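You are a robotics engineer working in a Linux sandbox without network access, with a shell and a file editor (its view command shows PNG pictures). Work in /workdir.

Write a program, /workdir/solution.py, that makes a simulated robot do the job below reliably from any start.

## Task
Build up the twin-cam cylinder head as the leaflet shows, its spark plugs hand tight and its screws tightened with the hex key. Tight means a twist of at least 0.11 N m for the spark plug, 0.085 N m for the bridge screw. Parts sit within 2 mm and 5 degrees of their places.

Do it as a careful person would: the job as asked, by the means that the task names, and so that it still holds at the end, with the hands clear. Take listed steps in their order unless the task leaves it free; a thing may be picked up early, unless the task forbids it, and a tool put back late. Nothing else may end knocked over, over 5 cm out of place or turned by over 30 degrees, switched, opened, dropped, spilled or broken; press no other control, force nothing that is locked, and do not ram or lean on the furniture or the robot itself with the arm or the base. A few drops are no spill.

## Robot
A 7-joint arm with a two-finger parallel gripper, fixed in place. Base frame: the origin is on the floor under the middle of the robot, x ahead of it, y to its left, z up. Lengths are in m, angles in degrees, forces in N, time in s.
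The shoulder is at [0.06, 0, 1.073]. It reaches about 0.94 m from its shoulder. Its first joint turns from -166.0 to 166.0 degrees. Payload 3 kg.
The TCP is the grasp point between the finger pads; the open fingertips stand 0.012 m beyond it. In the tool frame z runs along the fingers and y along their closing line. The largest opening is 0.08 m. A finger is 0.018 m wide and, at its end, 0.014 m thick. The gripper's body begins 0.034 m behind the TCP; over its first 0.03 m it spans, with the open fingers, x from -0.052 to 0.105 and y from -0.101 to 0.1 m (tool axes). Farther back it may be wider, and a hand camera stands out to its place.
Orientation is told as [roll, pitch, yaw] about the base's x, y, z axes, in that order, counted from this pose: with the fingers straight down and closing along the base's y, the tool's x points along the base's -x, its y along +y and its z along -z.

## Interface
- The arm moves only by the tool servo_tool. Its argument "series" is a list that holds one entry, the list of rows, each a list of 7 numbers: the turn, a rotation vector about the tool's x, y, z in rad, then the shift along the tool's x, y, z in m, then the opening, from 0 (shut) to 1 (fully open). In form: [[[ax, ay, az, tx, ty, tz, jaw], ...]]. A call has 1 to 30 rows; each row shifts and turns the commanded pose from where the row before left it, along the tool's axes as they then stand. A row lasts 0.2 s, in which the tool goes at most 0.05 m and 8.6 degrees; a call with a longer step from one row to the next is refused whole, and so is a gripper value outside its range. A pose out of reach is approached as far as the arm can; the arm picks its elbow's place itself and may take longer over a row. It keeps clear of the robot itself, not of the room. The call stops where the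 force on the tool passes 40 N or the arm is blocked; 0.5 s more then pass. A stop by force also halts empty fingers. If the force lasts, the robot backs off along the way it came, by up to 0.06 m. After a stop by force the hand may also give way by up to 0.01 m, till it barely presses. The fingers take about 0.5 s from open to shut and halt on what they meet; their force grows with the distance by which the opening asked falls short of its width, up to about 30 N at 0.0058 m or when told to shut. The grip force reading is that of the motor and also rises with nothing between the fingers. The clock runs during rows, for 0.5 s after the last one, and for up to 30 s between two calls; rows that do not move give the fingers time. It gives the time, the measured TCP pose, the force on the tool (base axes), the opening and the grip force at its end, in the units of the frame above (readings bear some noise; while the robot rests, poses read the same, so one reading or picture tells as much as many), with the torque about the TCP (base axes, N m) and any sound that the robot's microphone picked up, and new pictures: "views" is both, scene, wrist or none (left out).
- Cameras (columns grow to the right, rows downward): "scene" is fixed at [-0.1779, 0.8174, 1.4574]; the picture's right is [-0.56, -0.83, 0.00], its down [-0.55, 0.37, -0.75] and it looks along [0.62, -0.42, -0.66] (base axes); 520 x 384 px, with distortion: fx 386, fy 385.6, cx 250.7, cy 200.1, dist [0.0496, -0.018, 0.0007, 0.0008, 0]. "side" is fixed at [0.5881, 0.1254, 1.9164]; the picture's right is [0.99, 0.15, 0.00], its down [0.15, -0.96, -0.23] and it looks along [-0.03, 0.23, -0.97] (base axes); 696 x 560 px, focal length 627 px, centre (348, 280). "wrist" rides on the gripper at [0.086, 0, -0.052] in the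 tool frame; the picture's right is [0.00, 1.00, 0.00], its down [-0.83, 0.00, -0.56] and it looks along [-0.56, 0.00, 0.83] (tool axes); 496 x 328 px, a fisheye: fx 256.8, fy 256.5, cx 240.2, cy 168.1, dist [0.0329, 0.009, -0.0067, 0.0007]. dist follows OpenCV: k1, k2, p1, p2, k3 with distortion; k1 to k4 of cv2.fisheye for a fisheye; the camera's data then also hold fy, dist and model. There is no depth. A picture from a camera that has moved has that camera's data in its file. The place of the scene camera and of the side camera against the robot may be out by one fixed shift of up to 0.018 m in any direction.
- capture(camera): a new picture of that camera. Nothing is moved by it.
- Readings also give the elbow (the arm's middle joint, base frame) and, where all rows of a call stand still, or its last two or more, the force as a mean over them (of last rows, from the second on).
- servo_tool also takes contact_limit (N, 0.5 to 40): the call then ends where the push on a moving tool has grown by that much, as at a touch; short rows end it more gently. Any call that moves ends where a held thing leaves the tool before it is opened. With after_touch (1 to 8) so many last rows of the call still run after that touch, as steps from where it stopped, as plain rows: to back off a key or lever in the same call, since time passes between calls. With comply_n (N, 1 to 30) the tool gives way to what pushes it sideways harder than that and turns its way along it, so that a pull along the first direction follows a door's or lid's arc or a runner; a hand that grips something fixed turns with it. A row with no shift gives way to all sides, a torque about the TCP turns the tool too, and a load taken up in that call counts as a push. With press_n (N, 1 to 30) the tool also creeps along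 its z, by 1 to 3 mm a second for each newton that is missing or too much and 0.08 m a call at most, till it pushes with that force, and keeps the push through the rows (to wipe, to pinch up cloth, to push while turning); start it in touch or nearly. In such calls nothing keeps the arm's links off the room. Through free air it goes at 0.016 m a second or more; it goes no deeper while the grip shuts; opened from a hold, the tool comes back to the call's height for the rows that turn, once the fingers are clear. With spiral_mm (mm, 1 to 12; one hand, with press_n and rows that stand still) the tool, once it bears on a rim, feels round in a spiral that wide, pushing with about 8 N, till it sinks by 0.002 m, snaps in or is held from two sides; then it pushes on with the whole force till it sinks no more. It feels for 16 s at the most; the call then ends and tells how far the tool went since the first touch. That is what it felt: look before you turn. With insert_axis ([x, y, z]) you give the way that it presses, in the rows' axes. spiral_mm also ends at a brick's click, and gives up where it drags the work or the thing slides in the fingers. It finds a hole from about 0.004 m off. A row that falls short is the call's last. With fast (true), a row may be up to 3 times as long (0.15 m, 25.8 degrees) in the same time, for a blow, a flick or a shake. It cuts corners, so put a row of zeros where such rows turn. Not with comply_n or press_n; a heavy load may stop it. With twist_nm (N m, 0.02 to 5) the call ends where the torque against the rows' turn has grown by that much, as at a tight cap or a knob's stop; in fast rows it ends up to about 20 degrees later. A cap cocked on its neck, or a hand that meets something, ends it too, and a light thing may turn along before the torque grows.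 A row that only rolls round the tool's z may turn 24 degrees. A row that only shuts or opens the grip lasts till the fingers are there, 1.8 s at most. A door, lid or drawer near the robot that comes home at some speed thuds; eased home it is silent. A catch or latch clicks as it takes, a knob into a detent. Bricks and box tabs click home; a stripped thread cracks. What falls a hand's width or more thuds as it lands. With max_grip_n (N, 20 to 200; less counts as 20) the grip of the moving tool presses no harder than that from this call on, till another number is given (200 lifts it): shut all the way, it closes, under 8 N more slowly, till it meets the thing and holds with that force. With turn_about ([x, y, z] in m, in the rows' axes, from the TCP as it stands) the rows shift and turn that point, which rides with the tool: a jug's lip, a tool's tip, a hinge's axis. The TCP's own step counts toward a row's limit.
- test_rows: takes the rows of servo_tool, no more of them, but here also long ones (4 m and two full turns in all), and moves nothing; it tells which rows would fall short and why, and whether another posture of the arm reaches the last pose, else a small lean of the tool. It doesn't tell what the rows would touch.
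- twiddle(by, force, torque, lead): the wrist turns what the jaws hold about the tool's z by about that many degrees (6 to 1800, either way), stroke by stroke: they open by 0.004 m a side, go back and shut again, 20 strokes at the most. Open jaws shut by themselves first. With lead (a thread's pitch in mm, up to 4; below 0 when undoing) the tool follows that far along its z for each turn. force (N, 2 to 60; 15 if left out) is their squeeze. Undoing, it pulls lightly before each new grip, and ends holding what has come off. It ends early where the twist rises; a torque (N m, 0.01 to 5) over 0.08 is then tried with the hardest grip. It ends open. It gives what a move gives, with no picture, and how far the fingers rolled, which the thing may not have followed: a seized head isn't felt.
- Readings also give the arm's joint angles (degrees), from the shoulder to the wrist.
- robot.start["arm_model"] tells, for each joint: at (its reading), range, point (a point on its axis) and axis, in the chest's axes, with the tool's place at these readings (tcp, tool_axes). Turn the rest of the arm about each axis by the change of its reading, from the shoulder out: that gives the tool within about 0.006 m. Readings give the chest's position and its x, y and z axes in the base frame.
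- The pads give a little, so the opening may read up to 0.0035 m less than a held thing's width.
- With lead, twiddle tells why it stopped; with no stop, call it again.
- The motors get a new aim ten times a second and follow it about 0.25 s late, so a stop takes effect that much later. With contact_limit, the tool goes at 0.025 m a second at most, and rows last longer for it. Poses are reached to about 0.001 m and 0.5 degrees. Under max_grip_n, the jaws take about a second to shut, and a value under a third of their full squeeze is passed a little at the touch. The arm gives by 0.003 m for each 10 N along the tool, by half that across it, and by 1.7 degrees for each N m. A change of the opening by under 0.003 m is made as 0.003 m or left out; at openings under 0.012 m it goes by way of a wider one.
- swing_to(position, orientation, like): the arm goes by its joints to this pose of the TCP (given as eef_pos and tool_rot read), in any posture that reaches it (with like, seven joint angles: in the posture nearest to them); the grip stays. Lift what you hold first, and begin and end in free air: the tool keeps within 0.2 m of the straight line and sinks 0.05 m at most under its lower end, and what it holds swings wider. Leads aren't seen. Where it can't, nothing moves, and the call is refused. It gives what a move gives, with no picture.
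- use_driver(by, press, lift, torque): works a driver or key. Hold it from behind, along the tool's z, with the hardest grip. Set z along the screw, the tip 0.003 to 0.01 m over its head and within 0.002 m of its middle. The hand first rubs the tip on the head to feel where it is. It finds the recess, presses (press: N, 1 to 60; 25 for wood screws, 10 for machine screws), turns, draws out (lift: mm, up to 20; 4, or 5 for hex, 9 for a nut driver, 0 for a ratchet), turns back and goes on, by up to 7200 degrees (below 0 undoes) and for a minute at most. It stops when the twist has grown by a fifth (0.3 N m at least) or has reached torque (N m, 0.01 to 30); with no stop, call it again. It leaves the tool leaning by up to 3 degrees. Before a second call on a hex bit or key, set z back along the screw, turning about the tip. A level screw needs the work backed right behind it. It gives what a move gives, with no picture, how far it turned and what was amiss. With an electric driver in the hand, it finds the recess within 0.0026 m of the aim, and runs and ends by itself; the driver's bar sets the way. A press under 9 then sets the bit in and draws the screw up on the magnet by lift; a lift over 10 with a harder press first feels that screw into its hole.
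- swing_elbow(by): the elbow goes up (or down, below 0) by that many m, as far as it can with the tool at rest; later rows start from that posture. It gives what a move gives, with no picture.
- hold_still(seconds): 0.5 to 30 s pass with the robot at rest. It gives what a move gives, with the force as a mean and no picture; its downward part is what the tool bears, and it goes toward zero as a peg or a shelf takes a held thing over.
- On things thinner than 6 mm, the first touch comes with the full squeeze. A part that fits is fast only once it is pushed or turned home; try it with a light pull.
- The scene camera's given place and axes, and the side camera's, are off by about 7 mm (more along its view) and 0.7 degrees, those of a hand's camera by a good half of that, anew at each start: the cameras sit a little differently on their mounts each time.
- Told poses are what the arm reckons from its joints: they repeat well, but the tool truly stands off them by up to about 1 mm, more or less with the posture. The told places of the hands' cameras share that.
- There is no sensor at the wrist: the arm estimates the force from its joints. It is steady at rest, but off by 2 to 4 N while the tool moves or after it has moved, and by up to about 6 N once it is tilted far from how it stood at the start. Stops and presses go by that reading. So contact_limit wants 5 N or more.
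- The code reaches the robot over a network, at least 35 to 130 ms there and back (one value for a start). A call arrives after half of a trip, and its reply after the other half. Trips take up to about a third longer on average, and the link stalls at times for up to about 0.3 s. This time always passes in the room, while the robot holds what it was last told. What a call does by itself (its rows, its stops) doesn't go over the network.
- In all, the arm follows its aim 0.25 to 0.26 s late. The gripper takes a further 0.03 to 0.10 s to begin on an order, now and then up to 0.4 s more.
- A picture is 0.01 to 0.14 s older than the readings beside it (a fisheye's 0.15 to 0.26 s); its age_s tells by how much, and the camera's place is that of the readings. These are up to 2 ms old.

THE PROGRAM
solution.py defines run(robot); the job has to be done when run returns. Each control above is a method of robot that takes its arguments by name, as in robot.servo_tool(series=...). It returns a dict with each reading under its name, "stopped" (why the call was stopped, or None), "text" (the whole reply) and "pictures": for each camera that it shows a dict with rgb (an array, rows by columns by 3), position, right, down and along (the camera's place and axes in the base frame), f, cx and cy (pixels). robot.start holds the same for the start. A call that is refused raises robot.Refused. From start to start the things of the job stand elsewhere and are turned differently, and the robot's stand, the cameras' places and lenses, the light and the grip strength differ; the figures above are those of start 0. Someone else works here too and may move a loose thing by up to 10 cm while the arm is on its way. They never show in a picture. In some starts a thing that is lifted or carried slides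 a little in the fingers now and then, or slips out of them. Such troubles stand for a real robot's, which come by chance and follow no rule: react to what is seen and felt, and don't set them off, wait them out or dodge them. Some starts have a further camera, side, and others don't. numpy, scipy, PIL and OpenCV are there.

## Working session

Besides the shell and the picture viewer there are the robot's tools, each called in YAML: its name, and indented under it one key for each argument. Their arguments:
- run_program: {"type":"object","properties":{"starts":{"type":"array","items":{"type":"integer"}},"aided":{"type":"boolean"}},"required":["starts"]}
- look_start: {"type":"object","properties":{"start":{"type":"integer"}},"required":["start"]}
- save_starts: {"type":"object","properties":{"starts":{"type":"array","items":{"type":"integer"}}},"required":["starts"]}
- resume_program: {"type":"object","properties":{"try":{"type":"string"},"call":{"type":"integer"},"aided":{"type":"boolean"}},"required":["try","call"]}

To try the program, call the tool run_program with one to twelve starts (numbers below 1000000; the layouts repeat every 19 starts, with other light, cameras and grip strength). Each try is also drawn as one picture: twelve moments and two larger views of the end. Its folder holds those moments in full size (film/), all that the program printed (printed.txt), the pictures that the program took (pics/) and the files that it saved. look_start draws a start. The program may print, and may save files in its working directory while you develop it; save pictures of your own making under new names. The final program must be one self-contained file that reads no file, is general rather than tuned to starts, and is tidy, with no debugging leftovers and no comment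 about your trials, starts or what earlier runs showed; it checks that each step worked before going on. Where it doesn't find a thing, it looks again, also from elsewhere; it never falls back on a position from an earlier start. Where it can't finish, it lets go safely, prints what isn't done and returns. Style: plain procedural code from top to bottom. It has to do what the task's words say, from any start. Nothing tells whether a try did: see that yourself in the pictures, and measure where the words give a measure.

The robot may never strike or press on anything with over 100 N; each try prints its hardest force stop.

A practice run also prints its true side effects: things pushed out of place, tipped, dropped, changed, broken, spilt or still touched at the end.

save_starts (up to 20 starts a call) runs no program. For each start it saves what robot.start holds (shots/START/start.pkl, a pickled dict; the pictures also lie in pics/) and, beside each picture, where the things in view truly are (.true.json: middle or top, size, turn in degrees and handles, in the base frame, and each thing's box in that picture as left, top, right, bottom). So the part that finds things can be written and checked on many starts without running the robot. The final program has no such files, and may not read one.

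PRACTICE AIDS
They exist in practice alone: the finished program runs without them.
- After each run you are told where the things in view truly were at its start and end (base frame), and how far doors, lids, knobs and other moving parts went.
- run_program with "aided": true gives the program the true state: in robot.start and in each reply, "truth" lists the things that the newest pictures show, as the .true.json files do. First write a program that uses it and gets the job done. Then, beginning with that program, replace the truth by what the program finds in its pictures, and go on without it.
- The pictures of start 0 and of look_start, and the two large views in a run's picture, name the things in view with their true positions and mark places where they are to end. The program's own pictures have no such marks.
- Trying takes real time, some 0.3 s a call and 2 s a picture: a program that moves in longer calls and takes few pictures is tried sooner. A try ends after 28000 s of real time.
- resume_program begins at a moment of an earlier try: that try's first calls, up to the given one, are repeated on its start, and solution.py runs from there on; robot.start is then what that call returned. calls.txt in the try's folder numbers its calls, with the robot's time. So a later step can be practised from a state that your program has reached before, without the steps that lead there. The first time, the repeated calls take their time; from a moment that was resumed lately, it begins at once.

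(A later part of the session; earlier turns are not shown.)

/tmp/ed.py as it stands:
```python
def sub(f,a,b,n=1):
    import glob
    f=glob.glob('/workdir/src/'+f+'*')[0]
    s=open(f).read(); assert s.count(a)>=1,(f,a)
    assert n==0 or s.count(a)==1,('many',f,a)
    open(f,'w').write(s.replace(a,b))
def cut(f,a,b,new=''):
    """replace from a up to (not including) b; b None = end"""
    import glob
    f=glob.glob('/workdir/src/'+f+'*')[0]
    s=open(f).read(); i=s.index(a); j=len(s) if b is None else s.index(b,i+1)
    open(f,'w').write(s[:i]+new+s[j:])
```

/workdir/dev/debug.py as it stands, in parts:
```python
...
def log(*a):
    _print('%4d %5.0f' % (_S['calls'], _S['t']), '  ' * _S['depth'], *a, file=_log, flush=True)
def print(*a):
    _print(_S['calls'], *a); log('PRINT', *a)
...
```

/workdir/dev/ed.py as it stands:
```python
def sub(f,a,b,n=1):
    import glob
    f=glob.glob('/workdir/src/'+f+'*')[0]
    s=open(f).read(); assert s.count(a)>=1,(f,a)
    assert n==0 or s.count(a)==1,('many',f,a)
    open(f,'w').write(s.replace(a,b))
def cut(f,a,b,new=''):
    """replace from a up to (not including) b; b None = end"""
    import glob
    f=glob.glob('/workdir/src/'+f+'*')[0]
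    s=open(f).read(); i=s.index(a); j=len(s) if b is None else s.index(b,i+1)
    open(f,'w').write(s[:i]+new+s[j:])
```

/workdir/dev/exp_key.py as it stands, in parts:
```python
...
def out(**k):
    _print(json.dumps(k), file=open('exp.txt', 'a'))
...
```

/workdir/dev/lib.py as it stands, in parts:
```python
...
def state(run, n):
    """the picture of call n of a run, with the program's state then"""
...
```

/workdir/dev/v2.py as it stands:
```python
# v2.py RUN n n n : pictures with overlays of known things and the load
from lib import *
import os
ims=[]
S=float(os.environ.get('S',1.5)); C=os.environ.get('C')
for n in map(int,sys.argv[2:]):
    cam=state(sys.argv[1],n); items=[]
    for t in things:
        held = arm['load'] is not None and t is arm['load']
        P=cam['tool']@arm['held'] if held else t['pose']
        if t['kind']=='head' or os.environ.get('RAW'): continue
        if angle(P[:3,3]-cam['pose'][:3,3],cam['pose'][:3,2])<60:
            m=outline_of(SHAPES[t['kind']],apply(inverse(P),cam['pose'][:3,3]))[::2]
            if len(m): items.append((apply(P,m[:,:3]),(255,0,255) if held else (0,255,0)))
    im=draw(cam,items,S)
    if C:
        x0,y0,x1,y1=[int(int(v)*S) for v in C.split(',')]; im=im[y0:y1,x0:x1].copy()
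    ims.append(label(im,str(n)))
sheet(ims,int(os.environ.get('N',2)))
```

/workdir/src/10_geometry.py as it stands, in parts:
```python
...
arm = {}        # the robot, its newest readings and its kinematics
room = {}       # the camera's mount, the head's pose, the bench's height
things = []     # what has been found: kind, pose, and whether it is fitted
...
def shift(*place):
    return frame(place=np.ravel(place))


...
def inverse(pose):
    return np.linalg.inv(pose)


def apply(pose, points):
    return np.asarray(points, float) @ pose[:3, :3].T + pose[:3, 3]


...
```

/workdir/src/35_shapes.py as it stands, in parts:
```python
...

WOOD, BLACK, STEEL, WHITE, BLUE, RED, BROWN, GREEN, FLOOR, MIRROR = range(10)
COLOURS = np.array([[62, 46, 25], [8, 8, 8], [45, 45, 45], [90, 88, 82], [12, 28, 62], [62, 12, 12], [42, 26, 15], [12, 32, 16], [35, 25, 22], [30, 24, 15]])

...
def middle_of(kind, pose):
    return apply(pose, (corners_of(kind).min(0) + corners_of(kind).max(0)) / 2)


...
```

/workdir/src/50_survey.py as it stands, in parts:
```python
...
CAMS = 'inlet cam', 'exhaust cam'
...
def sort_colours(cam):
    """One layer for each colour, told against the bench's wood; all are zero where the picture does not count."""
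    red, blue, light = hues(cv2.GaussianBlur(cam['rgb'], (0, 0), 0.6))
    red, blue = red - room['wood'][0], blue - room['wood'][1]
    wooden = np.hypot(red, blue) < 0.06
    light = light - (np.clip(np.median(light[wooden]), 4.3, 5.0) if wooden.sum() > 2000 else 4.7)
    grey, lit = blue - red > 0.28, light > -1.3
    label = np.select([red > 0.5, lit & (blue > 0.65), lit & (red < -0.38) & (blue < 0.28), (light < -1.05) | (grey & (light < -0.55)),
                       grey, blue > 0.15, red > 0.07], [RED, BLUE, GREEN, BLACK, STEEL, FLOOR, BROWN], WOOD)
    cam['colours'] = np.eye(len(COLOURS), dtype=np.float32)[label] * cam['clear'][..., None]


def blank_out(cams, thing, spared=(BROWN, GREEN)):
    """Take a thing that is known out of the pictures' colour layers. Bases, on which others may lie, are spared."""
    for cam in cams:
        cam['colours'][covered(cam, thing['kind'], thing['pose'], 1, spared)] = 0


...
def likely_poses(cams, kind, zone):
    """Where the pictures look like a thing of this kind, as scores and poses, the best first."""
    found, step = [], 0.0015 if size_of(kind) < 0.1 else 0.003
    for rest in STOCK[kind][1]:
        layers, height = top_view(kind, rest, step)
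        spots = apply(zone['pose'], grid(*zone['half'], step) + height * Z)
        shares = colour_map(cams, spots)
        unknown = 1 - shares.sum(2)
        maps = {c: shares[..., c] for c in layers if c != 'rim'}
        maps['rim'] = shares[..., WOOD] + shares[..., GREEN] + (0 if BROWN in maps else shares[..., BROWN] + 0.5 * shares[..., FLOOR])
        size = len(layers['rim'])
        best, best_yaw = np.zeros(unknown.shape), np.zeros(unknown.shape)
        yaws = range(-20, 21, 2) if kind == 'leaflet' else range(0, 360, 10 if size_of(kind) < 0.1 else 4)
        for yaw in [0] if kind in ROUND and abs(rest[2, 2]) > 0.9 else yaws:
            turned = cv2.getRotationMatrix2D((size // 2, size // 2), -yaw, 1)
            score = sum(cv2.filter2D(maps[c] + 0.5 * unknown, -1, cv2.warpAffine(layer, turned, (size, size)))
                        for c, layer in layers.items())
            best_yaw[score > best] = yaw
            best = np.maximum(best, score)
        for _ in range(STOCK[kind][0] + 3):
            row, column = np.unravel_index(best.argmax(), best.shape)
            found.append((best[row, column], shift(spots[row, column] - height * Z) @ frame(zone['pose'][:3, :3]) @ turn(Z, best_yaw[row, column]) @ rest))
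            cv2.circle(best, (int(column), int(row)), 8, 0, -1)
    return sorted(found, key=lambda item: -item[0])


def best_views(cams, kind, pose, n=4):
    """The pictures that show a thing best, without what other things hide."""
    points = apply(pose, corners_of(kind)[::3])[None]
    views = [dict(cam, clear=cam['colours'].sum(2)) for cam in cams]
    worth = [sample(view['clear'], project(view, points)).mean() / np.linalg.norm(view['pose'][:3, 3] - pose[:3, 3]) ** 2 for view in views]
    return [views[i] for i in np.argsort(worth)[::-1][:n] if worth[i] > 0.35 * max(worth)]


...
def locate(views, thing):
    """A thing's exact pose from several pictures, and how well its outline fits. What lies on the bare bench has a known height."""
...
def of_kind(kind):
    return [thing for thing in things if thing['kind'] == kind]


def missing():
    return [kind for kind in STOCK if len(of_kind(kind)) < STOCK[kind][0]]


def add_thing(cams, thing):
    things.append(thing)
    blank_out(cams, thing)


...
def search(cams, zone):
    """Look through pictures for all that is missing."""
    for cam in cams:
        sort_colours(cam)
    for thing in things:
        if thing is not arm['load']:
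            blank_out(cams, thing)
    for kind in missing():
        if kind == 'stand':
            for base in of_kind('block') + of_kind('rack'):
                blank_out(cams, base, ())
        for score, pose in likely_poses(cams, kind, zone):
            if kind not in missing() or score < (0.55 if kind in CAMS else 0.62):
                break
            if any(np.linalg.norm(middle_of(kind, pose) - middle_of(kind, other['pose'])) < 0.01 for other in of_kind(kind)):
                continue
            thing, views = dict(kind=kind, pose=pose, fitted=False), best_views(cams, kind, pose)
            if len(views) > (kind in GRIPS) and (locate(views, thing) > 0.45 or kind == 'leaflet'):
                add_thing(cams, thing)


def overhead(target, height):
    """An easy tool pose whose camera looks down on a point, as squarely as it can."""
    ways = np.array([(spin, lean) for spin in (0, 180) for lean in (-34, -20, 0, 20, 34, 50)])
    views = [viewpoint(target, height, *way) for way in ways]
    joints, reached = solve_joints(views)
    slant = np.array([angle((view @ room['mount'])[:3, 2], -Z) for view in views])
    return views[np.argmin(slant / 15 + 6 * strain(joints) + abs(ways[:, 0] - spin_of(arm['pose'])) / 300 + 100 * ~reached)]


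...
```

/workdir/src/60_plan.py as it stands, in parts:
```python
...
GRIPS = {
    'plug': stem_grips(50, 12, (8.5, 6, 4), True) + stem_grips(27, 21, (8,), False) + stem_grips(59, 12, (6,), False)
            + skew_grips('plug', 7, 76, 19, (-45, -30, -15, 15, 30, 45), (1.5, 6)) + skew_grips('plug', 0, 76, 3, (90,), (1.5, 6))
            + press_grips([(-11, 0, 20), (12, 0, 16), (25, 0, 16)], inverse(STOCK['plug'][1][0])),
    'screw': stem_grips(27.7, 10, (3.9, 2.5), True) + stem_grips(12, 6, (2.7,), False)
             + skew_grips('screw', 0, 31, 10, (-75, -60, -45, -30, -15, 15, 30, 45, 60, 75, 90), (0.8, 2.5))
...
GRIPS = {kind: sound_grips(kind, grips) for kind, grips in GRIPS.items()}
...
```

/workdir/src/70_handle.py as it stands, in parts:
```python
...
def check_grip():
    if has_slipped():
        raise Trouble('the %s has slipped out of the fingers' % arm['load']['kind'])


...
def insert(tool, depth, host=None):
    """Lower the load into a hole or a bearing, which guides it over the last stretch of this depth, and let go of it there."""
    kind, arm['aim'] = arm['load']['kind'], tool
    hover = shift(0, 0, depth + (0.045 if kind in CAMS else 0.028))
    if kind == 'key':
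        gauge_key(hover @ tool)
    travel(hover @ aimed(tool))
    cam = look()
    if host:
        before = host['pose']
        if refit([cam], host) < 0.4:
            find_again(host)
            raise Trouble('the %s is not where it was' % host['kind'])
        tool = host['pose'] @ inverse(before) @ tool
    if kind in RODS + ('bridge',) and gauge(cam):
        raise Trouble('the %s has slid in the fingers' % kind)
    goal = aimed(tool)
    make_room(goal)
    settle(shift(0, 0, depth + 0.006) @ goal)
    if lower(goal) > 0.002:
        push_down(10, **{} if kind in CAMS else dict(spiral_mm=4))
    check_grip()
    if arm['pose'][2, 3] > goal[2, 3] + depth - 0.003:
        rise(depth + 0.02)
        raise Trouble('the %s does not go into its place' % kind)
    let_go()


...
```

```bash
cd /workdir/dev; export OMP_NUM_THREADS=1 OPENBLAS_NUM_THREADS=1; cp -r ../src /tmp/src_before_030; python3 - <<'E'
from ed import *
sub('35','''WOOD, BLACK, STEEL, WHITE, BLUE, RED, BROWN, GREEN, FLOOR, MIRROR = range(10)
COLOURS = np.array([[62, 46, 25], [8, 8, 8], [45, 45, 45], [90, 88, 82], [12, 28, 62], [62, 12, 12], [42, 26, 15], [12, 32, 16], [35, 25, 22], [30, 24, 15]])''',
'''WOOD, BLACK, STEEL, WHITE, BLUE, RED, BROWN, GREEN, FLOOR, MIRROR, SHADE = range(11)
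COLOURS = np.array([[62, 46, 25], [8, 8, 8], [45, 45, 45], [90, 88, 82], [12, 28, 62], [62, 12, 12],
                    [42, 26, 15], [12, 32, 16], [35, 25, 22], [30, 24, 15], [12, 8, 5]])''')
cut('50',"    grey, lit = blue - red","    cam['colours'] = np.eye",'''    grey, lit, dark = blue - red > 0.28, light > -1.3, light < -1.05
    label = np.select([red > 0.5, lit & (blue > 0.65), lit & (red < -0.38) & (blue < 0.28), dark & (blue - red < -0.2),
                       dark | (grey & (light < -0.55)), grey, blue > 0.15, red > 0.07],
                      [RED, BLUE, GREEN, SHADE, BLACK, STEEL, FLOOR, BROWN], WOOD)
''')
sub('50',"""        unknown = 1 - shares.sum(2)
""","""        unknown = 1 - shares.sum(2)
        shares[..., BLACK] += shares[..., SHADE] * (kind != 'screw')        # a strip of shaded wood has a screw's size
""")
E
cat > t66.py <<'E'
# re-run the screw search on the triples of look_round
from lib import *
import lib,re,os
def triples(run):
    L=open('/workdir/runs/%s/log.txt'%run).read().split('\n'); out=[]
    ns=sorted(int(f[-8:-4]) for f in glob.glob('/workdir/runs/%s/c0*.pkl'%run))
    for l in L:
        m=re.match(r'\s*(\d+)\s+\d+\s+look_round \[(.*)\]',l)
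        if m:
            n=int(m[1]); t=[k for k in ns if k>n][:3]
            if len(t)==3: out.append((t,np.array(m[2].split(),float)))
    return out
def hf(p): return (apply(inverse(room['head']),p)*1000).round().astype(int)
if __name__=='__main__':
  kind=os.environ.get('K','screw')
  for run in sys.argv[1:]:
    for t,place in triples(run)[::int(os.environ.get('E',1))]:
        cams=[state(run+'/',n) for n in t]
        known=[x for x in of_kind(kind) if not x['fitted']]
        things[:]=[x for x in things if not any(x is k for k in known)]
        for c in cams: sort_colours(c)
        for x in things:
            if x is not arm['load']: blank_out(cams,x)
        s=''
        for score,pose in likely_poses(cams,kind,dict(pose=shift(*place[:2],room['bench']),half=(.24,.24))):
            if score<0.62: break
            th=dict(kind=kind,pose=pose,fitted=False); v=best_views(cams,kind,pose)
            if len(v)>1:
                sh=locate(v,th); m=middle_of(kind,th['pose'])
                d=min([np.linalg.norm(m-middle_of(kind,k['pose'])) for k in known]+[1])
                if sh>0.4: s+=' | %s%s z%.1f %.2f %.2f'%('' if d<0.004 else 'NEW',hf(m)[:2],th['pose'][2,2],score,sh)
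        if s: print(run,t[0],s,flush=True)
E
(python3 t66.py 028_start27 > /tmp/o1 &  python3 t66.py 028_start19 > /tmp/o2; wait); cat /tmp/o1 /tmp/o2
```

```text
028_start27 97  | [250 -62] z0.1 0.88 0.90 | [281 -58] z0.1 0.86 0.90 | [249 -62] z0.1 0.75 0.54
028_start27 473  | [250 -62] z0.1 0.86 0.80 | NEW[ 85 102] z0.0 0.83 0.56 | [281 -58] z0.1 0.81 0.90
028_start27 508  | [250 -62] z0.1 0.89 0.92 | NEW[ 80 100] z0.1 0.88 0.53
028_start27 569  | NEW[ 156 -138] z0.1 0.84 0.71 | NEW[ 156 -130] z0.1 0.73 0.44 | NEW[ 167 -124] z0.1 0.71 0.73 | NEW[ 157 -146] z0.1 0.70 0.53
028_start27 587  | NEW[-270 -190] z0.1 0.83 0.96
028_start27 618  | NEW[111 117] z0.1 0.81 0.83
028_start27 628  | NEW[142 121] z0.1 0.83 0.86
028_start27 651  | NEW[142 121] z0.1 0.87 0.86 | NEW[142 130] z0.1 0.73 0.44 | NEW[142 119] z0.1 0.72 0.57
028_start27 677  | NEW[-270 -187] z0.1 0.81 0.52
028_start19 390  | [ 249 -209] z0.1 0.85 0.99 | [ 112 -126] z0.1 0.80 0.98 | [ 248 -210] z0.1 0.74 0.64 | NEW[124 115] z0.1 0.70 0.45 | NEW[ 237 -222] z0.1 0.70 0.48
028_start19 470  | NEW[-376 -182] z0.1 0.86 0.98
028_start19 527  | NEW[115 137] z0.1 0.89 0.93 | NEW[121 135] z0.1 0.74 0.42
028_start19 539  | NEW[127 101] z0.1 0.89 0.99 | NEW[127  42] z0.2 0.74 0.46
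028_start19 550  | NEW[125  88] z0.2 0.86 0.86
028_start19 561  | NEW[135  95] z0.1 0.86 0.97 | NEW[136  95] z0.1 0.75 0.54
028_start19 571  | NEW[167  92] z0.1 0.86 0.96 | NEW[155  10] z0.1 0.76 0.45 | NEW[166  97] z0.1 0.72 0.40
028_start19 581  | NEW[195  79] z0.1 0.86 0.87 | NEW[194  83] z0.1 0.72 0.42 | NEW[116  79] z0.1 0.69 0.45
028_start19 614  | NEW[198  74] z0.1 0.74 0.43
028_start19 656  | NEW[ 202 -122] z0.1 0.67 0.53
028_start19 674  | NEW[211  76] z0.1 0.81 0.52 | NEW[197  56] z0.1 0.72 0.46 | NEW[201  77] z0.1 0.68 0.53
028_start19 682  | NEW[197  74] z0.1 0.73 0.46 | NEW[105  90] z0.1 0.69 0.50
028_start19 697  | NEW[213  58] z0.1 0.76 0.42 | NEW[213  74] z0.1 0.71 0.42
028_start19 703  | NEW[195  72] z0.1 0.74 0.49
```

```bash
cd /workdir/dev; export OMP_NUM_THREADS=1 OPENBLAS_NUM_THREADS=1; W=200 ./lg 028_start27 555 600; S=1 N=3 python3 v2.py 028_start27/ 569 571 573 677 679 681
```

```text
 555 1537 lower -> -0.001067 <284.7 -70.6 -66.4|-0.15 0.46 -0.88> off [-0.9 -0.2 -1.1]
 556 1538 grasp -> None grip(use 0 w 10) n4 open 8.8
 557 1540 insert <-77.6 67.8 59.1|-0.77 -0.28 -0.57> 0.0108
 559 1547 gauge -> 0 cam559 TRUE-me [ 170. 34.1 -157.7] tilt 109 me 0.4 held-nominal [ 1.1 0. -0.7]
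 562 1552 lower -> 0.0003487 <-78.5 67.5 59.9|-0.77 -0.28 -0.58> off [ 0.1 -0. 0.3]
 565 1556 refit -> 0.8462 screw<-89.7 63.4 21.2|0 -0.01 1> [cam565] TRUE-me [ 172.4 35.3 -109.1] tilt 109 me 0.3
 565 1556 sits -> True 
 565 1556 forget screw<-89.7 63.4 21.2|0 -0.01 1>
 565 1556 install screw <88.0 -64.0 20.7|0 0 1> 0.009 0.0108
 565 1556 best_pick -> {cost=inf} 
 565 1556 best_pick -> {cost=18.04 thing=screw<155.9 -153.3 -79.0|-0.02 1 0.07> number=354 tool=<148.7 -137.5 -66.5|-0.05 0 -1> way=} 
 565 1556 approach screw<155.9 -153.3 -79.0|-0.02 1 0.07> <148.7 -137.5 -66.5|-0.05 0 -1> 0.038 
 567 1569 refit -> 0 screw<155.9 -153.3 -79.0|-0.02 1 0.07> [cam567] TRUE-me [ 0. -0.2 0.2] tilt 84 me 85.8
 567 1569 find_again screw<155.9 -153.3 -79.0|-0.02 1 0.07>
 567 1569 forget screw<155.9 -153.3 -79.0|-0.02 1 0.07>
 567 1569 look_round [0.479 0.33 0.744]
 573 1586 refit -> 0.764 screw<157.5 -153.3 -79.5|-0.07 0.99 0.09> [cam571 cam573 cam569] TRUE-me [-0.9 -0.2 0.4] tilt 84 me 84.7
 573 1586 refit -> 0.7128 screw<157.5 -153.3 -79.0|-0.07 0.99 0.08> [cam571 cam573 cam569] TRUE-me [-0.9 -0.1 0.2] tilt 84 me 85.7
 573 1586 FOUND screw<157.5 -153.3 -79.0|-0.07 0.99 0.08> TRUE-me [-0.9 -0.1 0.2] tilt 84 me 85.7
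 573 1586 approach -> False 
 573 1586 best_pick -> {cost=inf} 
 573 1586 best_pick -> {cost=18.03 thing=screw<157.5 -153.3 -79.0|-0.07 0.99 0.08> number=355 tool=<149.6 -137.9 -66.5|-0.05 0 -1> way=} 
 573 1586 approach screw<157.5 -153.3 -79.0|-0.07 0.99 0.08> <149.6 -137.9 -66.5|-0.05 0 -1> 0.038 
 575 1603 refit -> 0.6852 screw<157.0 -153.3 -79.0|-0.05 1 0.08> [cam575] TRUE-me [-0.6 -0.2 0.2] tilt 84 me 85.7
 578 1609 lower -> -9.565e-05 <149.6 -137.1 -66.6|-0.05 0 -1> off [ 0.6 0.3 -0.1]
 579 1610 grasp -> None grip(use 1 w 31) n355 open 30.1
 583 1624 lower -> -6.128e-05 <-269.5 -183.1 -65.9|0.03 0.05 -1> off [ 0.3 -0.1 -0.1]
 585 1626 find_again screw<-285.1 -189.7 -78.8|0.99 0.01 0.10>
 585 1626 forget screw<-285.1 -189.7 -78.8|0.99 0.01 0.10>
 585 1626 look_round [0.142 0.595 0.744]
 591 1643 refit -> 0 screw<-186.4 35.7 -79.3|0.09 -0.99 0.10> [cam587 cam589] TRUE-me [ -84.3 -210.5 0. ] tilt 84 me 84.0
 591 1643 refit -> 0.726 screw<-188.6 34.8 -69.4|0.03 -1 0> [cam587 cam589] TRUE-me [ -81.3 -209.5 -8.3] tilt 84 me 89.8
 591 1643 FOUND screw<-188.6 34.8 -69.4|0.03 -1 0> TRUE-me [ -81.3 -209.5 -8.3] tilt 84 me 89.8
 591 1643 best_pick -> {cost=inf} 
 591 1643 best_pick -> {cost=17.35 thing=screw<-188.6 34.8 -69.4|0.03 -1 0> number=53 tool=<-190.9 18.4 -59.4|0.09 0.03 -0.99> way=} 
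 591 1643 approach screw<-188.6 34.8 -69.4|0.03 -1 0> <-190.9 18.4 -59.4|0.09 0.03 -0.99> 0.04 
 594 1661 refit -> 0.193 screw<-190.0 33.6 -69.4|0.03 -1 0> [cam594] TRUE-me [ -80. -208.3 -8.3] tilt 84 me 89.8
 594 1661 find_again screw<-188.6 34.8 -69.4|0.03 -1 0>
 594 1661 forget screw<-188.6 34.8 -69.4|0.03 -1 0>
 594 1661 look_round [0.348 0.685 0.752]Traceback (most recent call last):
  File "/workdir/dev/v2.py", line 7, in <module>
    cam=state(sys.argv[1],n); items=[]
  File "/workdir/dev/lib.py", line 75, in state
    cam, (a, r, t), truth = pickle.load(open(d + '/c%04d.pkl' % n, 'rb'))
                                        ~~~~^^^^^^^^^^^^^^^^^^^^^^^^^^^^
FileNotFoundError: [Errno 2] No such file or directory: '/workdir/runs/028_start27/c0681.pkl'
```

```bash
cd /workdir/dev; export OMP_NUM_THREADS=1 OPENBLAS_NUM_THREADS=1; python3 - <<'E'
from ed import *
cut('50',"        for score, pose in likely_poses(cams, kind, zone):","def overhead",'''        poses = [pose for score, pose in likely_poses(cams, kind, zone) if score > (0.55 if kind in CAMS else 0.62)]
        for needed in (0.7, 0.45):      # the plainest matches are taken first
            for pose in poses:
                gaps = [np.linalg.norm(middle_of(kind, pose) - middle_of(kind, other['pose'])) for other in of_kind(kind)]
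                if kind in missing() and min(gaps, default=1) > 0.01:
                    thing, views = dict(kind=kind, pose=pose, fitted=False), best_views(cams, kind, pose)
                    if len(views) > (kind in GRIPS) and (locate(views, thing) > needed or kind == 'leaflet'):
                        add_thing(cams, thing)


''')
sub('50','gaps = [np','apart_by = [np'); sub('50','min(gaps, default=1)','min(apart_by, default=1)')
E
cd ../runs; for d in 02[6-9]*; do g=$(grep -c "grasp ->" $d/log.txt); echo "$d grasps $g: $(grep -h 'PRINT.*\(slipped\|slid\)' $d/log.txt | sed 's/PRINT Trying again: the//; s/has slipped out of the fingers/OUT/; s/has slid in the fingers/slid/' | awk '{$2=""; printf "%s;", $0}')"; done
```

```text
026_start14 grasps 13: 103  plug OUT;297  small tappet OUT;
026_start20 grasps 29: 386  inlet cam slid;
026_start29 grasps 24: 
027_start0 grasps 27: 
027_start14 grasps 25: 494  screw OUT;
027_start2 grasps 45: 169  large tappet OUT;273  small tappet OUT;418  small tappet OUT;597  inlet cam OUT;613  inlet cam slid;
027_start22 grasps 34: 
027_start23 grasps 2: 
027_start24 grasps 26: 61  plug OUT;
027_start25 grasps 31: 378  inlet cam slid;399  inlet cam slid;418  inlet cam slid;443  inlet cam slid;
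027_start26 grasps 75: 1886  key OUT;
027_start27 grasps 15: 
027_start28 grasps 55: 1090  inlet cam OUT;1135  inlet cam slid;1155  inlet cam slid;
027_start30 grasps 25: 527  screw OUT;
027_start31 grasps 14: 85  plug OUT;371  inlet cam OUT;
028_start19 grasps 21: 
028_start2 grasps 21: 506  key OUT;
028_start23 grasps 24: 
028_start25 grasps 26: 
028_start26 grasps 23: 
028_start27 grasps 27: 
028_start28 grasps 33: 127  large tappet OUT;
028_start32 grasps 23: 
028_start34 grasps 25: 
028_start35 grasps 28: 60  plug OUT;206  large tappet OUT;527  screw slid;
028_start36 grasps 23: 194  large tappet OUT;
028_start37 grasps 24: 
029_start22 grasps 12: 
029_start24 grasps 17: 61  bridge OUT;178  bridge OUT;
029_start26 grasps 13: 
029_start34 grasps 12: 768  PRINT block 14 the key OUT;
029_start36 grasps 10: 180  screw OUT;
029_start37 grasps 11: 
```

```bash
cd /workdir/runs; python3 - <<'E'
import re,glob
for d in sorted(glob.glob('02[6-9]*')):
    try: A=open(d+'/all.txt').read().split('\n')
    except: continue
    L=open(d+'/log.txt').read().split('\n')
    A={int(l.split()[0]):l for l in A if l.strip() and l.split()[0].isdigit()}
    lastg=None
    for l in L:
        if 'grasp ->' in l: lastg=int(l.split()[0])
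        if 'slipped out' in l and 'PRINT' in l:
            n=int(l.split()[0]); k=re.search(r'the (.*) has',l)[1]
            g=A[lastg].split()
            op=lambda i: float(re.search(r'open ([\d.]+)',A[i])[1])
            first=next(i for i in range(lastg,n+1) if op(i)<op(lastg)-3)
            pos=lambda i: re.search(r'<([^|]*)\|',A[i])[1]
            print(d,k[-10:],'grasp',lastg,'at',pos(lastg),'| lost in call +%d'%(first-lastg),'dt %.1f..%.1f'%(float(A[first-1].split()[2])-float(g[2]),float(A[first].split()[2])-float(g[2])),'from',pos(first-1),'to',pos(first))
E
```

```text
026_start14 plug grasp 101 at 89.1 -152.2 -64.6 | lost in call +2 dt 1.0..3.0 from 89.0 -152.2 -40.3 to 102.7 -85.9 56.1
026_start14 all tappet grasp 295 at -400.1 -155.5 -57.3 | lost in call +2 dt 1.0..4.5 from -400.3 -155.5 -32.7 to -67.3 -26.9 107.9
027_start14 screw grasp 492 at 65.0 158.2 -67.0 | lost in call +2 dt 1.0..2.4 from 64.9 157.6 -42.2 to 33.5 138.6 -1.3
027_start2 rge tappet grasp 167 at -270.2 -176.2 -55.9 | lost in call +2 dt 1.0..3.1 from -269.1 -175.7 -31.2 to -225.3 -118.3 -9.5
027_start2 all tappet grasp 271 at -469.4 59.3 -56.7 | lost in call +2 dt 1.0..2.6 from -469.3 59.0 -32.4 to -385.7 68.8 26.1
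027_start2 all tappet grasp 416 at -262.4 -91.8 -61.7 | lost in call +2 dt 1.0..5.9 from -262.4 -91.8 -36.5 to -260.6 -96.2 -26.9
027_start2 inlet cam grasp 595 at -267.9 15.2 -45.9 | lost in call +2 dt 1.0..2.7 from -268.1 14.3 -21.6 to -220.7 26.9 51.6
027_start24 plug grasp 59 at 88.8 -160.4 -68.3 | lost in call +2 dt 1.1..3.4 from 88.3 -160.1 -43.3 to -51.8 -119.8 42.1
027_start26 key grasp 1884 at 413.9 58.0 30.5 | lost in call +1 dt 0.0..1.3 from 413.9 58.0 30.5 to 413.1 57.5 73.6
027_start28 inlet cam grasp 1088 at -303.9 -118.6 -50.9 | lost in call +2 dt 0.9..4.3 from -303.7 -118.7 -26.7 to -312.4 -121.6 40.8
027_start30 screw grasp 525 at -356.2 -137.6 -64.9 | lost in call +2 dt 1.0..3.4 from -355.9 -137.6 -39.7 to -293.3 -42.8 37.3
027_start31 plug grasp 83 at 131.6 10.4 -56.6 | lost in call +2 dt 1.0..2.3 from 129.7 10.3 -33.5 to 130.2 9.8 59.8
027_start31 inlet cam grasp 369 at 241.2 -23.1 -64.5 | lost in call +2 dt 1.0..5.7 from 241.3 -22.5 -38.8 to 74.4 31.8 94.6
028_start2 key grasp 451 at 373.7 6.0 32.5 | lost in call +55 dt 230.5..232.2 from 142.8 24.3 117.8 to 178.0 50.1 93.6
028_start28 rge tappet grasp 125 at 27.4 -216.1 -57.0 | lost in call +2 dt 1.0..2.3 from 27.1 -216.5 -31.7 to 18.5 -140.6 25.8
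028_start35 plug grasp 58 at 278.0 84.8 -63.6 | lost in call +2 dt 1.0..2.8 from 278.1 84.6 -39.9 to 185.8 103.2 21.2
028_start35 rge tappet grasp 204 at -16.1 -222.0 -56.4 | lost in call +2 dt 1.0..3.4 from -16.7 -222.0 -31.4 to 26.6 -61.8 90.7
028_start36 rge tappet grasp 192 at -283.0 -211.3 -56.6 | lost in call +2 dt 1.0..1.6 from -282.9 -211.7 -31.7 to -282.9 -211.3 -28.1
029_start24 bridge grasp 59 at 211.4 14.5 -65.9 | lost in call +2 dt 1.0..2.8 from 211.1 14.5 -41.3 to 189.8 18.3 17.7
029_start24 bridge grasp 176 at 201.7 3.8 -66.5 | lost in call +2 dt 1.0..2.7 from 201.3 3.3 -41.4 to 176.1 1.2 -8.0
029_start34 key grasp 279 at 178.4 -154.7 29.2 | lost in call +489 dt 1411.5..1413.9 from 188.4 -64.8 185.5 to 130.0 -63.4 171.3
029_start36 screw grasp 178 at 343.4 152.5 -65.2 | lost in call +2 dt 0.9..2.4 from 343.6 152.6 -39.6 to 345.7 136.4 25.4
```

```bash
cd /workdir/dev; W=210 ./lg 028_start2/ 440 530 2>/dev/null || true; awk '$1>=449 && $1<=530' ../runs/028_start2/log.txt | grep -v CHECK | cut -c1-220 | grep -v "refit\|forget" | head -70; awk '$1>=500 && $1<=507' ../runs/028_start2/all.txt | cut -c1-260
```

```text
 450  1268            lower -> -0.0005582 <373.6 6.0 32.3|0.05 0.01 -1.00> off [ 0.3  0.4 -0.6] F [-0.5  1.4  2.4]
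 450  1268          approach -> True 
 451  1270          grasp -> None grip(use 0 w 16) n0 open 16.9
 452  1271        fetch -> <0.0 0.0 260.0|0.00 0.00 -1.00> 
 454  1276        gauge -> 0.002495 cam454  held-nominal [ 0.1 -0.2  1. ]
 454  1276        plan_stroke -> {gain=0.07912 thing=screw<43.3 99.3 -79.2|0.99 0.12 0.10> tools=[<73.0 114.9 21.4|0.05 -0.13 -0.99> <29.0 115.0 21.4|0.05 -0.13 -0.99>] step=<-157.4 -653.4 -821.3|0.00 0.00 1.00>} 
 454  1276        plan_stroke -> {gain=0.08966 thing=screw<386.2 90.9 -79.3|-0.77 -0.63 0.10> tools=[<370.2 57.0 17.1|0.20 0.23 -0.95> <324.2 57.1 17.1|0.20 0.23 -0.95>] step=<-186.8 -656.8 -821.3|0.00 0.00 1.00>} 
 457  1305        lower -> -0.000102 <369.0 56.5 17.0|0.20 0.23 -0.95> off [-0.5  1.2 -0.1] F [ 0.2 -0.1  2.2]
 459  1311        find_again screw<351.5 93.8 -79.3|-0.77 -0.63 0.10>
 459  1311          look_round [ 0.745 -0.49   0.744]
 465  1326              FOUND screw<358.2 101.1 -79.3|-0.79 -0.60 0.10> TRUE-me [-434.3  -27.8  115.5] tilt 0 me 84.0
 465  1326            search -> None missing []
 465  1326        best_pick -> {cost=inf} 
 465  1326        plan_stroke -> {gain=0.07912 thing=screw<43.3 99.3 -79.2|0.99 0.12 0.10> tools=[<73.0 114.9 21.4|0.05 -0.13 -0.99> <29.0 115.0 21.4|0.05 -0.13 -0.99>] step=<-157.4 -653.4 -821.3|0.00 0.00 1.00>} 
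 465  1326        plan_stroke -> {gain=0.0167 thing=screw<358.2 101.1 -79.3|-0.79 -0.60 0.10> tools=[<346.8 70.8 17.1|0.19 0.24 -0.95> <296.8 70.9 17.1|0.19 0.24 -0.95>] step=<-182.8 -659.4 -821.3|0.00 0.00 1.00>} 
 467  1352        lower -> 0.000823 <73.8 115.7 22.2|0.05 -0.12 -0.99> off [ 0.8 -0.8  0.8] F [0.4 2.5 0.5]
 469  1358        find_again screw<37.9 105.7 -79.2|0.99 0.12 0.10>
 469  1358          look_round [ 0.768 -0.203  0.744]
 475  1378              FOUND screw<3.8 107.0 -79.4|0.97 -0.21 0.11> TRUE-me [-106.9  -39.7  115.4] tilt 0 me 83.5
 475  1378            search -> None missing []
 475  1378        best_pick -> {cost=inf} 
 475  1378        plan_stroke -> {gain=0.0167 thing=screw<358.2 101.1 -79.3|-0.79 -0.60 0.10> tools=[<346.8 70.8 17.1|0.19 0.24 -0.95> <296.8 70.9 17.1|0.19 0.24 -0.95>] step=<-182.8 -659.4 -821.3|0.00 0.00 1.00>} 
 475  1378        plan_stroke -> {gain=0.2302 thing=screw<3.8 107.0 -79.4|0.97 -0.21 0.11> tools=[<-10.4 114.5 21.2|0.08 -0.11 -0.99> <31.2 138.4 21.2|0.08 -0.11 -0.99>] step=<-123.9 -641.7 -821.3|0.00 0.00 1.00>} 
 477  1392        lower -> 0.0004957 <-11.0 114.2 21.7|0.08 -0.11 -0.99> off [-0.3  0.6  0.5] F [-0.8  2.3  3.4]
 479  1398        find_again screw<32.0 125.0 -79.4|0.97 -0.21 0.11>
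 479  1398          look_round [ 0.782 -0.197  0.744]
 487  1426              FOUND screw<21.9 136.7 -79.3|0.95 -0.30 0.10> TRUE-me [-124.7  -68.   115.4] tilt 0 me 84.0
 487  1426            search -> None missing []
 487  1426        best_pick -> {cost=inf} 
 487  1426        plan_stroke -> {gain=0.0167 thing=screw<358.2 101.1 -79.3|-0.79 -0.60 0.10> tools=[<346.8 70.8 17.1|0.19 0.24 -0.95> <296.8 70.9 17.1|0.19 0.24 -0.95>] step=<-182.8 -659.4 -821.3|0.00 0.00 1.00>} 
 487  1426        plan_stroke -> {gain=0.07898 thing=screw<21.9 136.7 -79.3|0.95 -0.30 0.10> tools=[<17.2 143.2 22.4|-0.02 0.03 -1.00> <46.8 113.5 22.4|-0.02 0.03 -1.00>] step=<-134.9 -680.0 -821.3|0.00 0.00 1.00>} 
 489  1441        lower -> 0.0004704 <17.5 142.9 22.9|-0.02 0.04 -1.00> off [-0.4 -0.3  0.5] F [-1.7  0.3  5.4]
 491  1446        find_again screw<39.1 116.4 -79.3|0.95 -0.30 0.10>
 491  1446          look_round [ 0.772 -0.204  0.744]
 497  1466              FOUND screw<41.1 99.3 -79.4|0.67 0.73 0.10> TRUE-me [-139.6  -46.5  115.5] tilt 0 me 84.0
 497  1466            search -> None missing []
 497  1466        best_pick -> {cost=inf} 
 497  1466        plan_stroke -> {gain=0.0167 thing=screw<358.2 101.1 -79.3|-0.79 -0.60 0.10> tools=[<346.8 70.8 17.1|0.19 0.24 -0.95> <296.8 70.9 17.1|0.19 0.24 -0.95>] step=<-182.8 -659.4 -821.3|0.00 0.00 1.00>} 
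 497  1466        plan_stroke -> {gain=0.2158 thing=screw<41.1 99.3 -79.4|0.67 0.73 0.10> tools=[<32.1 99.7 22.4|-0.00 0.04 -1.00> <80.5 112.5 22.4|-0.00 0.04 -1.00>] step=<-119.0 -652.8 -821.3|0.00 0.00 1.00>} 
 499  1481        lower -> 0.0003292 <32.5 100.4 22.7|-0.00 0.04 -1.00> off [ 0.7 -0.4  0.3] F [-0.6  0.6  1.7]
 501  1488        find_again screw<74.1 106.2 -79.4|0.67 0.73 0.10>
 501  1488          look_round [ 0.778 -0.235  0.744]
 506  1502            * servo_tool <178.0 50.1 93.6|-0.06 -0.01 -1.00> F [ 0.5 -0.2  0.5] heard: thud, thud | stopped in row 5: the held thing left the tool; the commanded pose is now the measured one
 506  1502    PRINT Trying again: the key has slipped out of the fingers
 506  1502    recover
 507  1503      find_again key<178.0 50.2 92.6|0.02 -0.00 1.00>
 507  1503        look_round [ 0.711 -0.327  0.868]
 513  1521            FOUND key<177.3 124.7 -73.4|0.01 1.00 0.05> 
 513  1521            FOUND screw<82.6 94.5 -70.3|0.25 0.97 0.07> TRUE-me [-174.8  -45.1  106.9] tilt 0 me 86.0
 513  1521          search -> None missing []
 513  1521    fetch screw <88.0 -64.0 29.7|0.00 0.00 1.00>
 513  1521      best_pick -> {cost=inf} 
 513  1521      best_pick -> {cost=inf} 
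 513  1521      plan_drag -> {thing=screw<358.2 101.1 -79.3|-0.79 -0.60 0.10> grip=grip(use 3 w 0) tool=<332.5 91.5 -58.7|0.25 0.25 -0.94> step=<-186.7 -713.4 -821.3|0.00 0.00 1.00> cost=18.87} 
 513  1521      plan_drag -> {cost=inf} 
 513  1521      drag {thing=screw<358.2 101.1 -79.3|-0.79 -0.60 0.10> grip=grip(use 3 w 0) tool=<332.5 91.5 -58.7|0.25 0.25 -0.94> step=<-186.7 -713.4 -821.3|0.00 0.00 1.00> cost=18.87}
 513  1521        approach screw<358.2 101.1 -79.3|-0.79 -0.60 0.10> <332.5 91.5 -58.7|0.25 0.25 -0.94> 0
 518  1550          lower -> 0.0007618 <332.0 90.8 -58.0|0.24 0.25 -0.94> off [-0.1  0.1  0.8] F [-0.5  3.2  2. ]
 518  1550        approach -> True 
 519  1554        * servo_tool <298.4 40.4 -64.8|0.24 0.26 -0.93> F [ 5.7 -2.3  5.6] 
 521  1556        find_again screw<324.1 50.3 -79.4|-0.79 -0.61 0.10>
 521  1556          look_round [ 0.702 -0.462  0.744]
 527  1576              FOUND screw<362.6 94.7 -79.4|-0.83 -0.54 0.10> TRUE-me [-438.1  -22.3  115.5] tilt 0 me 84.0
 527  1576            search -> None missing []
 527  1576      best_pick -> {cost=inf} 
 527  1576      best_pick -> {cost=13.59 thing=screw<362.6 94.7 -79.4|-0.83 -0.54 0.10> number=7 tool=<339.6 79.7 -66.0|0.20 0.13 -0.97> way=[0. 0. 1.]} 
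 527  1576      approach screw<362.6 94.7 -79.4|-0.83 -0.54 0.10> <339.6 79.7 -66.0|0.20 0.13 -0.97> 0.017 [0. 0. 1.]
500 servo_tool 1486.6 <79.3 112.1 22.8|-0.01 0.04 -1.00> rot [  0.9  -1.9 -16. ] F [-2.1  1.5  1.3] T [-0.1, -0.14, -0.05] open 16.9 g 29.0 J [-35  53  23  75 -22  54   8] {'contact_limit': 8} 25 
501 servo_tool 1487.6 <79.6 112.4 53.3|-0.01 0.04 -1.00> rot [  0.9  -1.9 -16. ] F [-0.7  2.3 -0.5] T [-0.21, -0.08, -0.04] open 16.9 g 29.1 J [-35  50  24  76 -21  56   8] {} 1 
502 servo_tool 1493.8 <149.6 91.3 66.5|0.11 0.32 -0.94> rot [  0.2  19.9 162. ] F [-0.1  1.2  0.3] T [-0.16, -0.01, -0.23] open 16.9 g 29.1 J [ -63   55   49   90  -57   40 -155] {} 27 
503 servo_tool 1494.8 <149.5 91.4 66.6|0.11 0.32 -0.94> rot [  0.2  19.9 162. ] F [-0.1  1.2  0.4] T [-0.15, -0.01, -0.24] open 16.9 g 28.8 J [ -63   55   49   90  -57   40 -155] {'views': 'wrist'} 2 
504 servo_tool 1499.2 <142.8 24.2 117.6|0.00 0.00 -1.00> rot [-0.1  0.1 72. ] F [-0.5  1.1  0. ] T [-0.12, -0.03, -0.13] open 16.9 g 28.8 J [-58  40  42  91 -30  60 -80] {} 17 
505 servo_tool 1500.2 <142.8 24.3 117.8|0.00 0.00 -1.00> rot [-0.1  0.1 72. ] F [-0.5  1.2  0.2] T [-0.1, -0.07, -0.12] open 16.9 g 28.2 J [-58  40  42  91 -30  60 -80] {'views': 'wrist'} 2 
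506 servo_tool 1501.9 <178.0 50.1 93.6|-0.06 -0.01 -1.00> rot [ 0.7 -3.4 92.1] F [ 0.5 -0.2  0.5] T [0.07, 0.16, -0.06] open 0.0 g 20.8 J [ -57   52   43   76  -33   67 -104] {} 16 heard: thud, thud | stopped in row 5: the held thing left the tool; the command
507 servo_tool 1503.3 <177.8 50.1 93.4|-0.06 -0.01 -1.00> rot [ 0.7 -3.4 92. ] F [ 0.5 -0.1  0.6] T [0.06, 0.16, -0.05] open 24.0 g 0.2 J [ -57   52   43   76  -33   67 -103] {} 3 
```

```bash
cd /workdir/dev; grep -n "key" ../runs/028_start23/log.txt | cut -c1-170 | head -20; grep "PRINT\|leant\|take_stock" ../runs/028_start23/log.txt | cut -c1-250 | head -30
```

```text
9:  52   114      refit -> 0.6739 key<349.1 0.0 30.0|0.01 -0.02 1.00> [cam29 cam33 cam35 cam50] 
10:  52   114      refit -> 0.6739 key<349.1 0.0 30.0|0.01 -0.02 1.00> [cam29 cam33 cam35 cam50] 
11:  52   114      FOUND key<349.1 0.0 30.0|0.01 -0.02 1.00> 
488: 497  1355            forget key<349.1 0.0 30.0|0.01 -0.02 1.00>
490: 497  1355              refit -> 0.09159 key<346.4 50.2 -66.4|0.20 0.97 0.14> [cam497 cam493 cam495] 
491: 497  1355              refit -> 0.08571 key<348.3 51.5 -73.8|0.28 0.96 0.05> [cam497 cam493 cam495] 
492: 497  1355              refit -> 0.1265 key<337.8 33.6 -83.8|-0.12 -0.99 -0.09> [cam497 cam493 cam495] 
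493: 497  1355              refit -> 0.1219 key<336.9 32.9 -73.8|-0.14 -0.99 0.05> [cam497 cam493 cam495] 
494: 497  1355              refit -> 0.2185 key<313.8 40.6 -73.0|-0.29 0.95 0.11> [cam497 cam493 cam495] 
495: 497  1355              refit -> 0.1508 key<314.5 40.4 -73.8|-0.30 0.95 0.05> [cam497 cam493 cam495] 
496: 497  1355              refit -> 0.1423 key<365.0 33.4 -84.1|-0.14 0.99 -0.03> [cam497 cam493 cam495] 
497: 497  1355              refit -> 0.07336 key<365.5 33.9 -73.8|-0.12 0.99 0.05> [cam497 cam493 cam495] 
501: 497  1355            search -> None missing ['key', 'stand']
536: 538  1454            search -> None missing ['key', 'stand']
569: 571  1538            search -> None missing ['key', 'stand']
602: 602  1618            search -> None missing ['key', 'stand']
645: 635  1714            search -> None missing ['key']
668: 651  1775            search -> None missing ['key']
676: 664  1814          search -> None missing ['key']
688: 677  1854          search -> None missing ['key']
  17    39  take_stock [[-0.17 0.27 ..] [-0.02 0.35 [0.42 0.25 -0.25 -0.42]] [0.12 0.27 ..]]
 119   427    PRINT Trying again: the arm did not get there: None
 128   441    PRINT Trying again: the arm did not get there: None
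 137   457    PRINT Trying again: the arm did not get there: None
 482  1316    PRINT Trying again: the arm did not get there: None
 657  1794          * servo_tool <137.6 16.2 -50.8|-0.78 -0.01 -0.63> F [ 0.4  0.7 -0.2] the wrist leant on something, up to 43 N | stopped in row 2: the arm was blocked (hand on something outside); the commanded pose is now the measured one
 664  1814    PRINT Trying again: the fingers met something on the way to the screw
 669  1832          * servo_tool <138.4 16.2 -50.0|-0.78 -0.02 -0.63> F [ 0.6 -0.6  0.1] the wrist leant on something, up to 42 N | stopped in row 14: the arm was blocked (hand on something outside); the commanded pose is now the measured one
 670  1834          * servo_tool <139.5 17.1 -49.3|-0.78 -0.01 -0.63> F [0.1 0.2 0.5] the wrist leant on something, up to 41 N | stopped in row 6: the arm was blocked (hand on something outside); the commanded pose is now the measured one
 677  1854    PRINT Trying again: the fingers met something on the way to the screw
 683  1873          * servo_tool <137.3 15.1 -53.8|-0.78 -0.02 -0.62> F [ 1.7 -0.1  2.2] the wrist leant on something, up to 46 N | stopped in row 3: the arm was blocked (hand on something outside); the commanded pose is now the measured one
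 690  1894    PRINT Trying again: the fingers met something on the way to the screw
 696  1912          * servo_tool <139.1 16.4 -53.6|-0.78 -0.02 -0.62> F [1.4 0.  1.1] the wrist leant on something, up to 43 N | stopped in row 2: the arm was blocked (hand on something outside); the commanded pose is now the measured one
 703  1933    PRINT Trying again: the fingers met something on the way to the screw
 709  1952          * servo_tool <137.3 15.7 -56.1|-0.78 -0.02 -0.62> F [ 2.2 -0.6  0.1] the wrist leant on something, up to 42 N | stopped in row 6: the arm was blocked (hand on something outside); the commanded pose is now the measured one
 716  1973    PRINT Trying again: the fingers met something on the way to the screw
 722  1993          * servo_tool <136.1 14.8 -57.5|-0.78 -0.01 -0.62> F [ 0.8 -0.2  0.1] the wrist leant on something, up to 44 N | stopped in row 5: the arm was blocked (hand on something outside); the commanded pose is now the measured one
 729  2014    PRINT Trying again: the fingers met something on the way to the screw
 729  2014  PRINT Stopped: a step failed again and again
 730  2017  PRINT Not done: screw, 1 not fitted and 3 not known to be tight
 730  2017  PRINT Not done: the key is not known to be back in its stand
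 730  2017  PRINT end t=2017 cpu=274
```

```bash
cd /workdir/dev; W=190 ./lg 028_start23 470 500 refit; awk '$1>=478 && $1<=492' ../runs/028_start23/all.txt | cut -c1-300; export OMP_NUM_THREADS=1; S=1 N=3 python3 v2.py 028_start23/ 493 495 497
```

```text
 471 1288 press_home bridge<-88.0 -0.2 23.8|0.01 0 1> <-88.0 0.0 22.5|0 0 1>
 476 1298 lower -> 0.00373 <-88.1 0.0 53.2|0 0 -1> off [-0. 0.1 3.7]
 477 1300 press_home -> True 
 477 1300 forget bridge<-88.0 0.0 22.5|0 0 1>
 477 1300 install bridge <88.0 0.0 22.5|0 0 1> 0 0.0085
 477 1300 best_pick -> {cost=inf} 
 477 1300 best_pick -> {cost=inf} 
 477 1300 plan_drag -> {thing=bridge<241.2 35.4 -82.0|0 0 1> grip=grip(use 3 w 0) tool=<232.1 -8.7 -52.0|0 0 -1> step=<-288.8 -501.2 -821.8|0 0 1> cost=10.85} 
 477 1300 drag {thing=bridge<241.2 35.4 -82.0|0 0 1> grip=grip(use 3 w 0) tool=<232.1 -8.7 -52.0|0 0 -1> step=<-288.8 -501.2 -821.8|0 0 1> cost=10.85}
 477 1300 approach bridge<241.2 35.4 -82.0|0 0 1> <232.1 -8.7 -52.0|0 0 -1> 0
 482 1316 PRINT Trying again: the arm did not get there: None
 482 1316 recover
 482 1316 best_pick -> {cost=inf} 
 482 1316 best_pick -> {cost=inf} 
 482 1316 plan_drag -> {thing=bridge<240.7 35.8 -81.8|0 0 1> grip=grip(use 3 w 0) tool=<231.8 -8.3 -51.8|0 0 -1> step=<-293.0 -520.7 -821.8|0 0 1> cost=9.602} 
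 482 1316 drag {thing=bridge<240.7 35.8 -81.8|0 0 1> grip=grip(use 3 w 0) tool=<231.8 -8.3 -51.8|0 0 -1> step=<-293.0 -520.7 -821.8|0 0 1> cost=9.602}
 482 1316 approach bridge<240.7 35.8 -81.8|0 0 1> <231.8 -8.3 -51.8|0 0 -1> 0
 488 1334 lower -> 0.0002677 <232.0 -7.9 -51.5|0 0 -1> off [0.4 0.2 0.3]
 489 1337 * servo_tool <240.5 31.1 -51.5|0 0 -1> 
 491 1339 find_again bridge<249.3 74.8 -81.7|0 0 1>
 491 1339 forget bridge<249.3 74.8 -81.7|0 0 1>
 491 1339 look_round [0.838 0.06 0.749]
 497 1355 forget key<349.1 0.0 30.0|0.01 -0.02 1>
 497 1355 forget stand<348.8 -0.2 -82.0|0 0 1>
 497 1355 FOUND bridge<248.9 74.2 -81.9|0 0 1> TRUE-me [-0.7 0.5 0.1] tilt 0 me 0.0
 497 1355 search -> None missing ['key', 'stand']
 497 1355 best_pick -> {cost=0.5006 thing=bridge<248.9 74.2 -81.9|0 0 1> number=1 tool=<248.9 74.2 -66.4|0 0 -1> way=} 
 497 1355 approach bridge<248.9 74.2 -81.9|0 0 1> <248.9 74.2 -66.4|0 0 -1> 0.025 
478 servo_tool 1310.7 <233.2 -9.1 -5.4|0.01 0.00 -1.00> rot [  0.4  -0.2 -71.7] F [-2.1 -0.7  0.9] T [-0.16, -0.18, 0.0] open 0.0 g 17.3 J [ 4 46 -4 88  4 45 71] {} 14 
479 servo_tool 1312.4 <233.0 -8.9 -5.2|0.01 0.00 -1.00> rot [  0.4  -0.3 -71.7] F [-2.5 -0.9  0.8] T [-0.12, -0.23, 0.03] open 79.9 g 0.1 J [ 4 46 -4 88  4 45 71] {'views': 'wrist'} 4 
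480 servo_tool 1314.2 <233.0 -8.9 -5.2|0.01 0.00 -1.00> rot [  0.4  -0.3 -71.7] F [-2.6 -0.8  0.7] T [-0.13, -0.24, 0.02] open 0.0 g 17.5 J [ 4 46 -4 88  4 45 71] {} 3 
481 servo_tool 1315.0 <233.2 -7.8 -7.2|0.02 0.00 -1.00> rot [  0.6  -0.8 -71.7] F [-5.6 -3.2 10.6] T [-0.22, -0.42, -0.28] open 0.0 g 17.8 J [ 5 47 -4 88  4 45 71] {} 1 
482 servo_tool 1315.8 <232.8 -8.1 -7.4|0.02 0.00 -1.00> rot [  0.6  -0.8 -71.7] F [-8.1 -1.6 16.7] T [-0.69, -0.86, -0.36] open 0.0 g 17.6 J [ 5 47 -4 88  4 45 71] {} 1 
483 servo_tool 1326.0 <229.0 -8.8 -17.7|-0.03 -0.01 -1.00> rot [  0.2   2.  -26. ] F [-2.  -1.3  0.7] T [0.12, -0.31, 0.07] open 0.0 g 17.3 J [-3 48  5 86 -4 48 29] {} 10 
484 servo_tool 1326.7 <231.8 -9.2 -6.8|-0.00 -0.00 -1.00> rot [ -0.1   0.2 -26.2] F [-1.8 -0.2 -0.1] T [-0.09, -0.13, -0.15] open 0.0 g 17.5 J [-2 47  4 88 -4 46 30] {} 1 
485 servo_tool 1328.5 <231.7 -9.0 -6.7|-0.00 -0.00 -1.00> rot [  0.    0.2 -26.1] F [-1.8 -0.4  0. ] T [-0.04, -0.08, -0.17] open 79.9 g 0.0 J [-2 47  4 88 -4 46 30] {'views': 'wrist'} 4 
486 servo_tool 1330.2 <231.7 -9.0 -6.7|-0.00 -0.00 -1.00> rot [  0.    0.2 -26.1] F [-1.8 -0.5 -0.1] T [-0.04, -0.09, -0.17] open 0.0 g 17.3 J [-2 47  4 88 -4 46 30] {} 3 
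487 servo_tool 1331.0 <231.7 -8.4 -12.5|0.00 0.00 -1.00> rot [  0.1  -0.2 -26.6] F [-0.7  0.1  1.3] T [-0.25, 0.05, -0.02] open 0.0 g 17.5 J [-2 47  4 88 -4 45 30] {} 1 
488 servo_tool 1334.3 <232.0 -7.9 -51.5|0.00 0.00 -1.00> rot [  0.1  -0.2 -26.6] F [-1.5 -1.2  2.2] T [0.07, 0.01, -0.04] open 0.0 g 17.3 J [-2 52  4 86 -4 42 30] {'contact_limit': 6} 14 
489 servo_tool 1336.9 <240.5 31.1 -51.5|0.00 0.00 -1.00> rot [  0.   -0.3 -26.6] F [-4.4 -2.   8.3] T [-0.2, -0.29, -0.06] open 0.0 g 16.9 J [ 0 58  4 74 -4 48 32] {'press_n': 8, 'insert_axis': [0.0034906514183657617, -0.0017453177327606357, 0.9999923845803462]} 10 
490 servo_tool 1338.0 <239.9 31.5 -16.5|0.00 -0.00 -1.00> rot [ -0.1   0.  -26.6] F [-1.9 -0.9  0.4] T [-0.06, -0.24, -0.08] open 0.0 g 17.2 J [ 0 54  4 75 -4 51 31] {} 3 
491 servo_tool 1338.8 <240.4 30.5 -9.9|0.00 0.00 -1.00> rot [  0.   -0.1 -26.6] F [-1.4  0.   0.7] T [-0.03, -0.1, -0.06] open 0.0 g 17.6 J [ 0 53  4 76 -4 51 31] {} 1 
492 servo_tool 1341.0 <215.0 39.7 56.2|0.00 0.00 -1.00> rot [ 0.  -0.1  4.5] F [-1.1  0.1  0.7] T [-0.08, -0.16, -0.08] open 0.0 g 17.3 J [-3 45 10 80 -8 55  5] {} 7 
```

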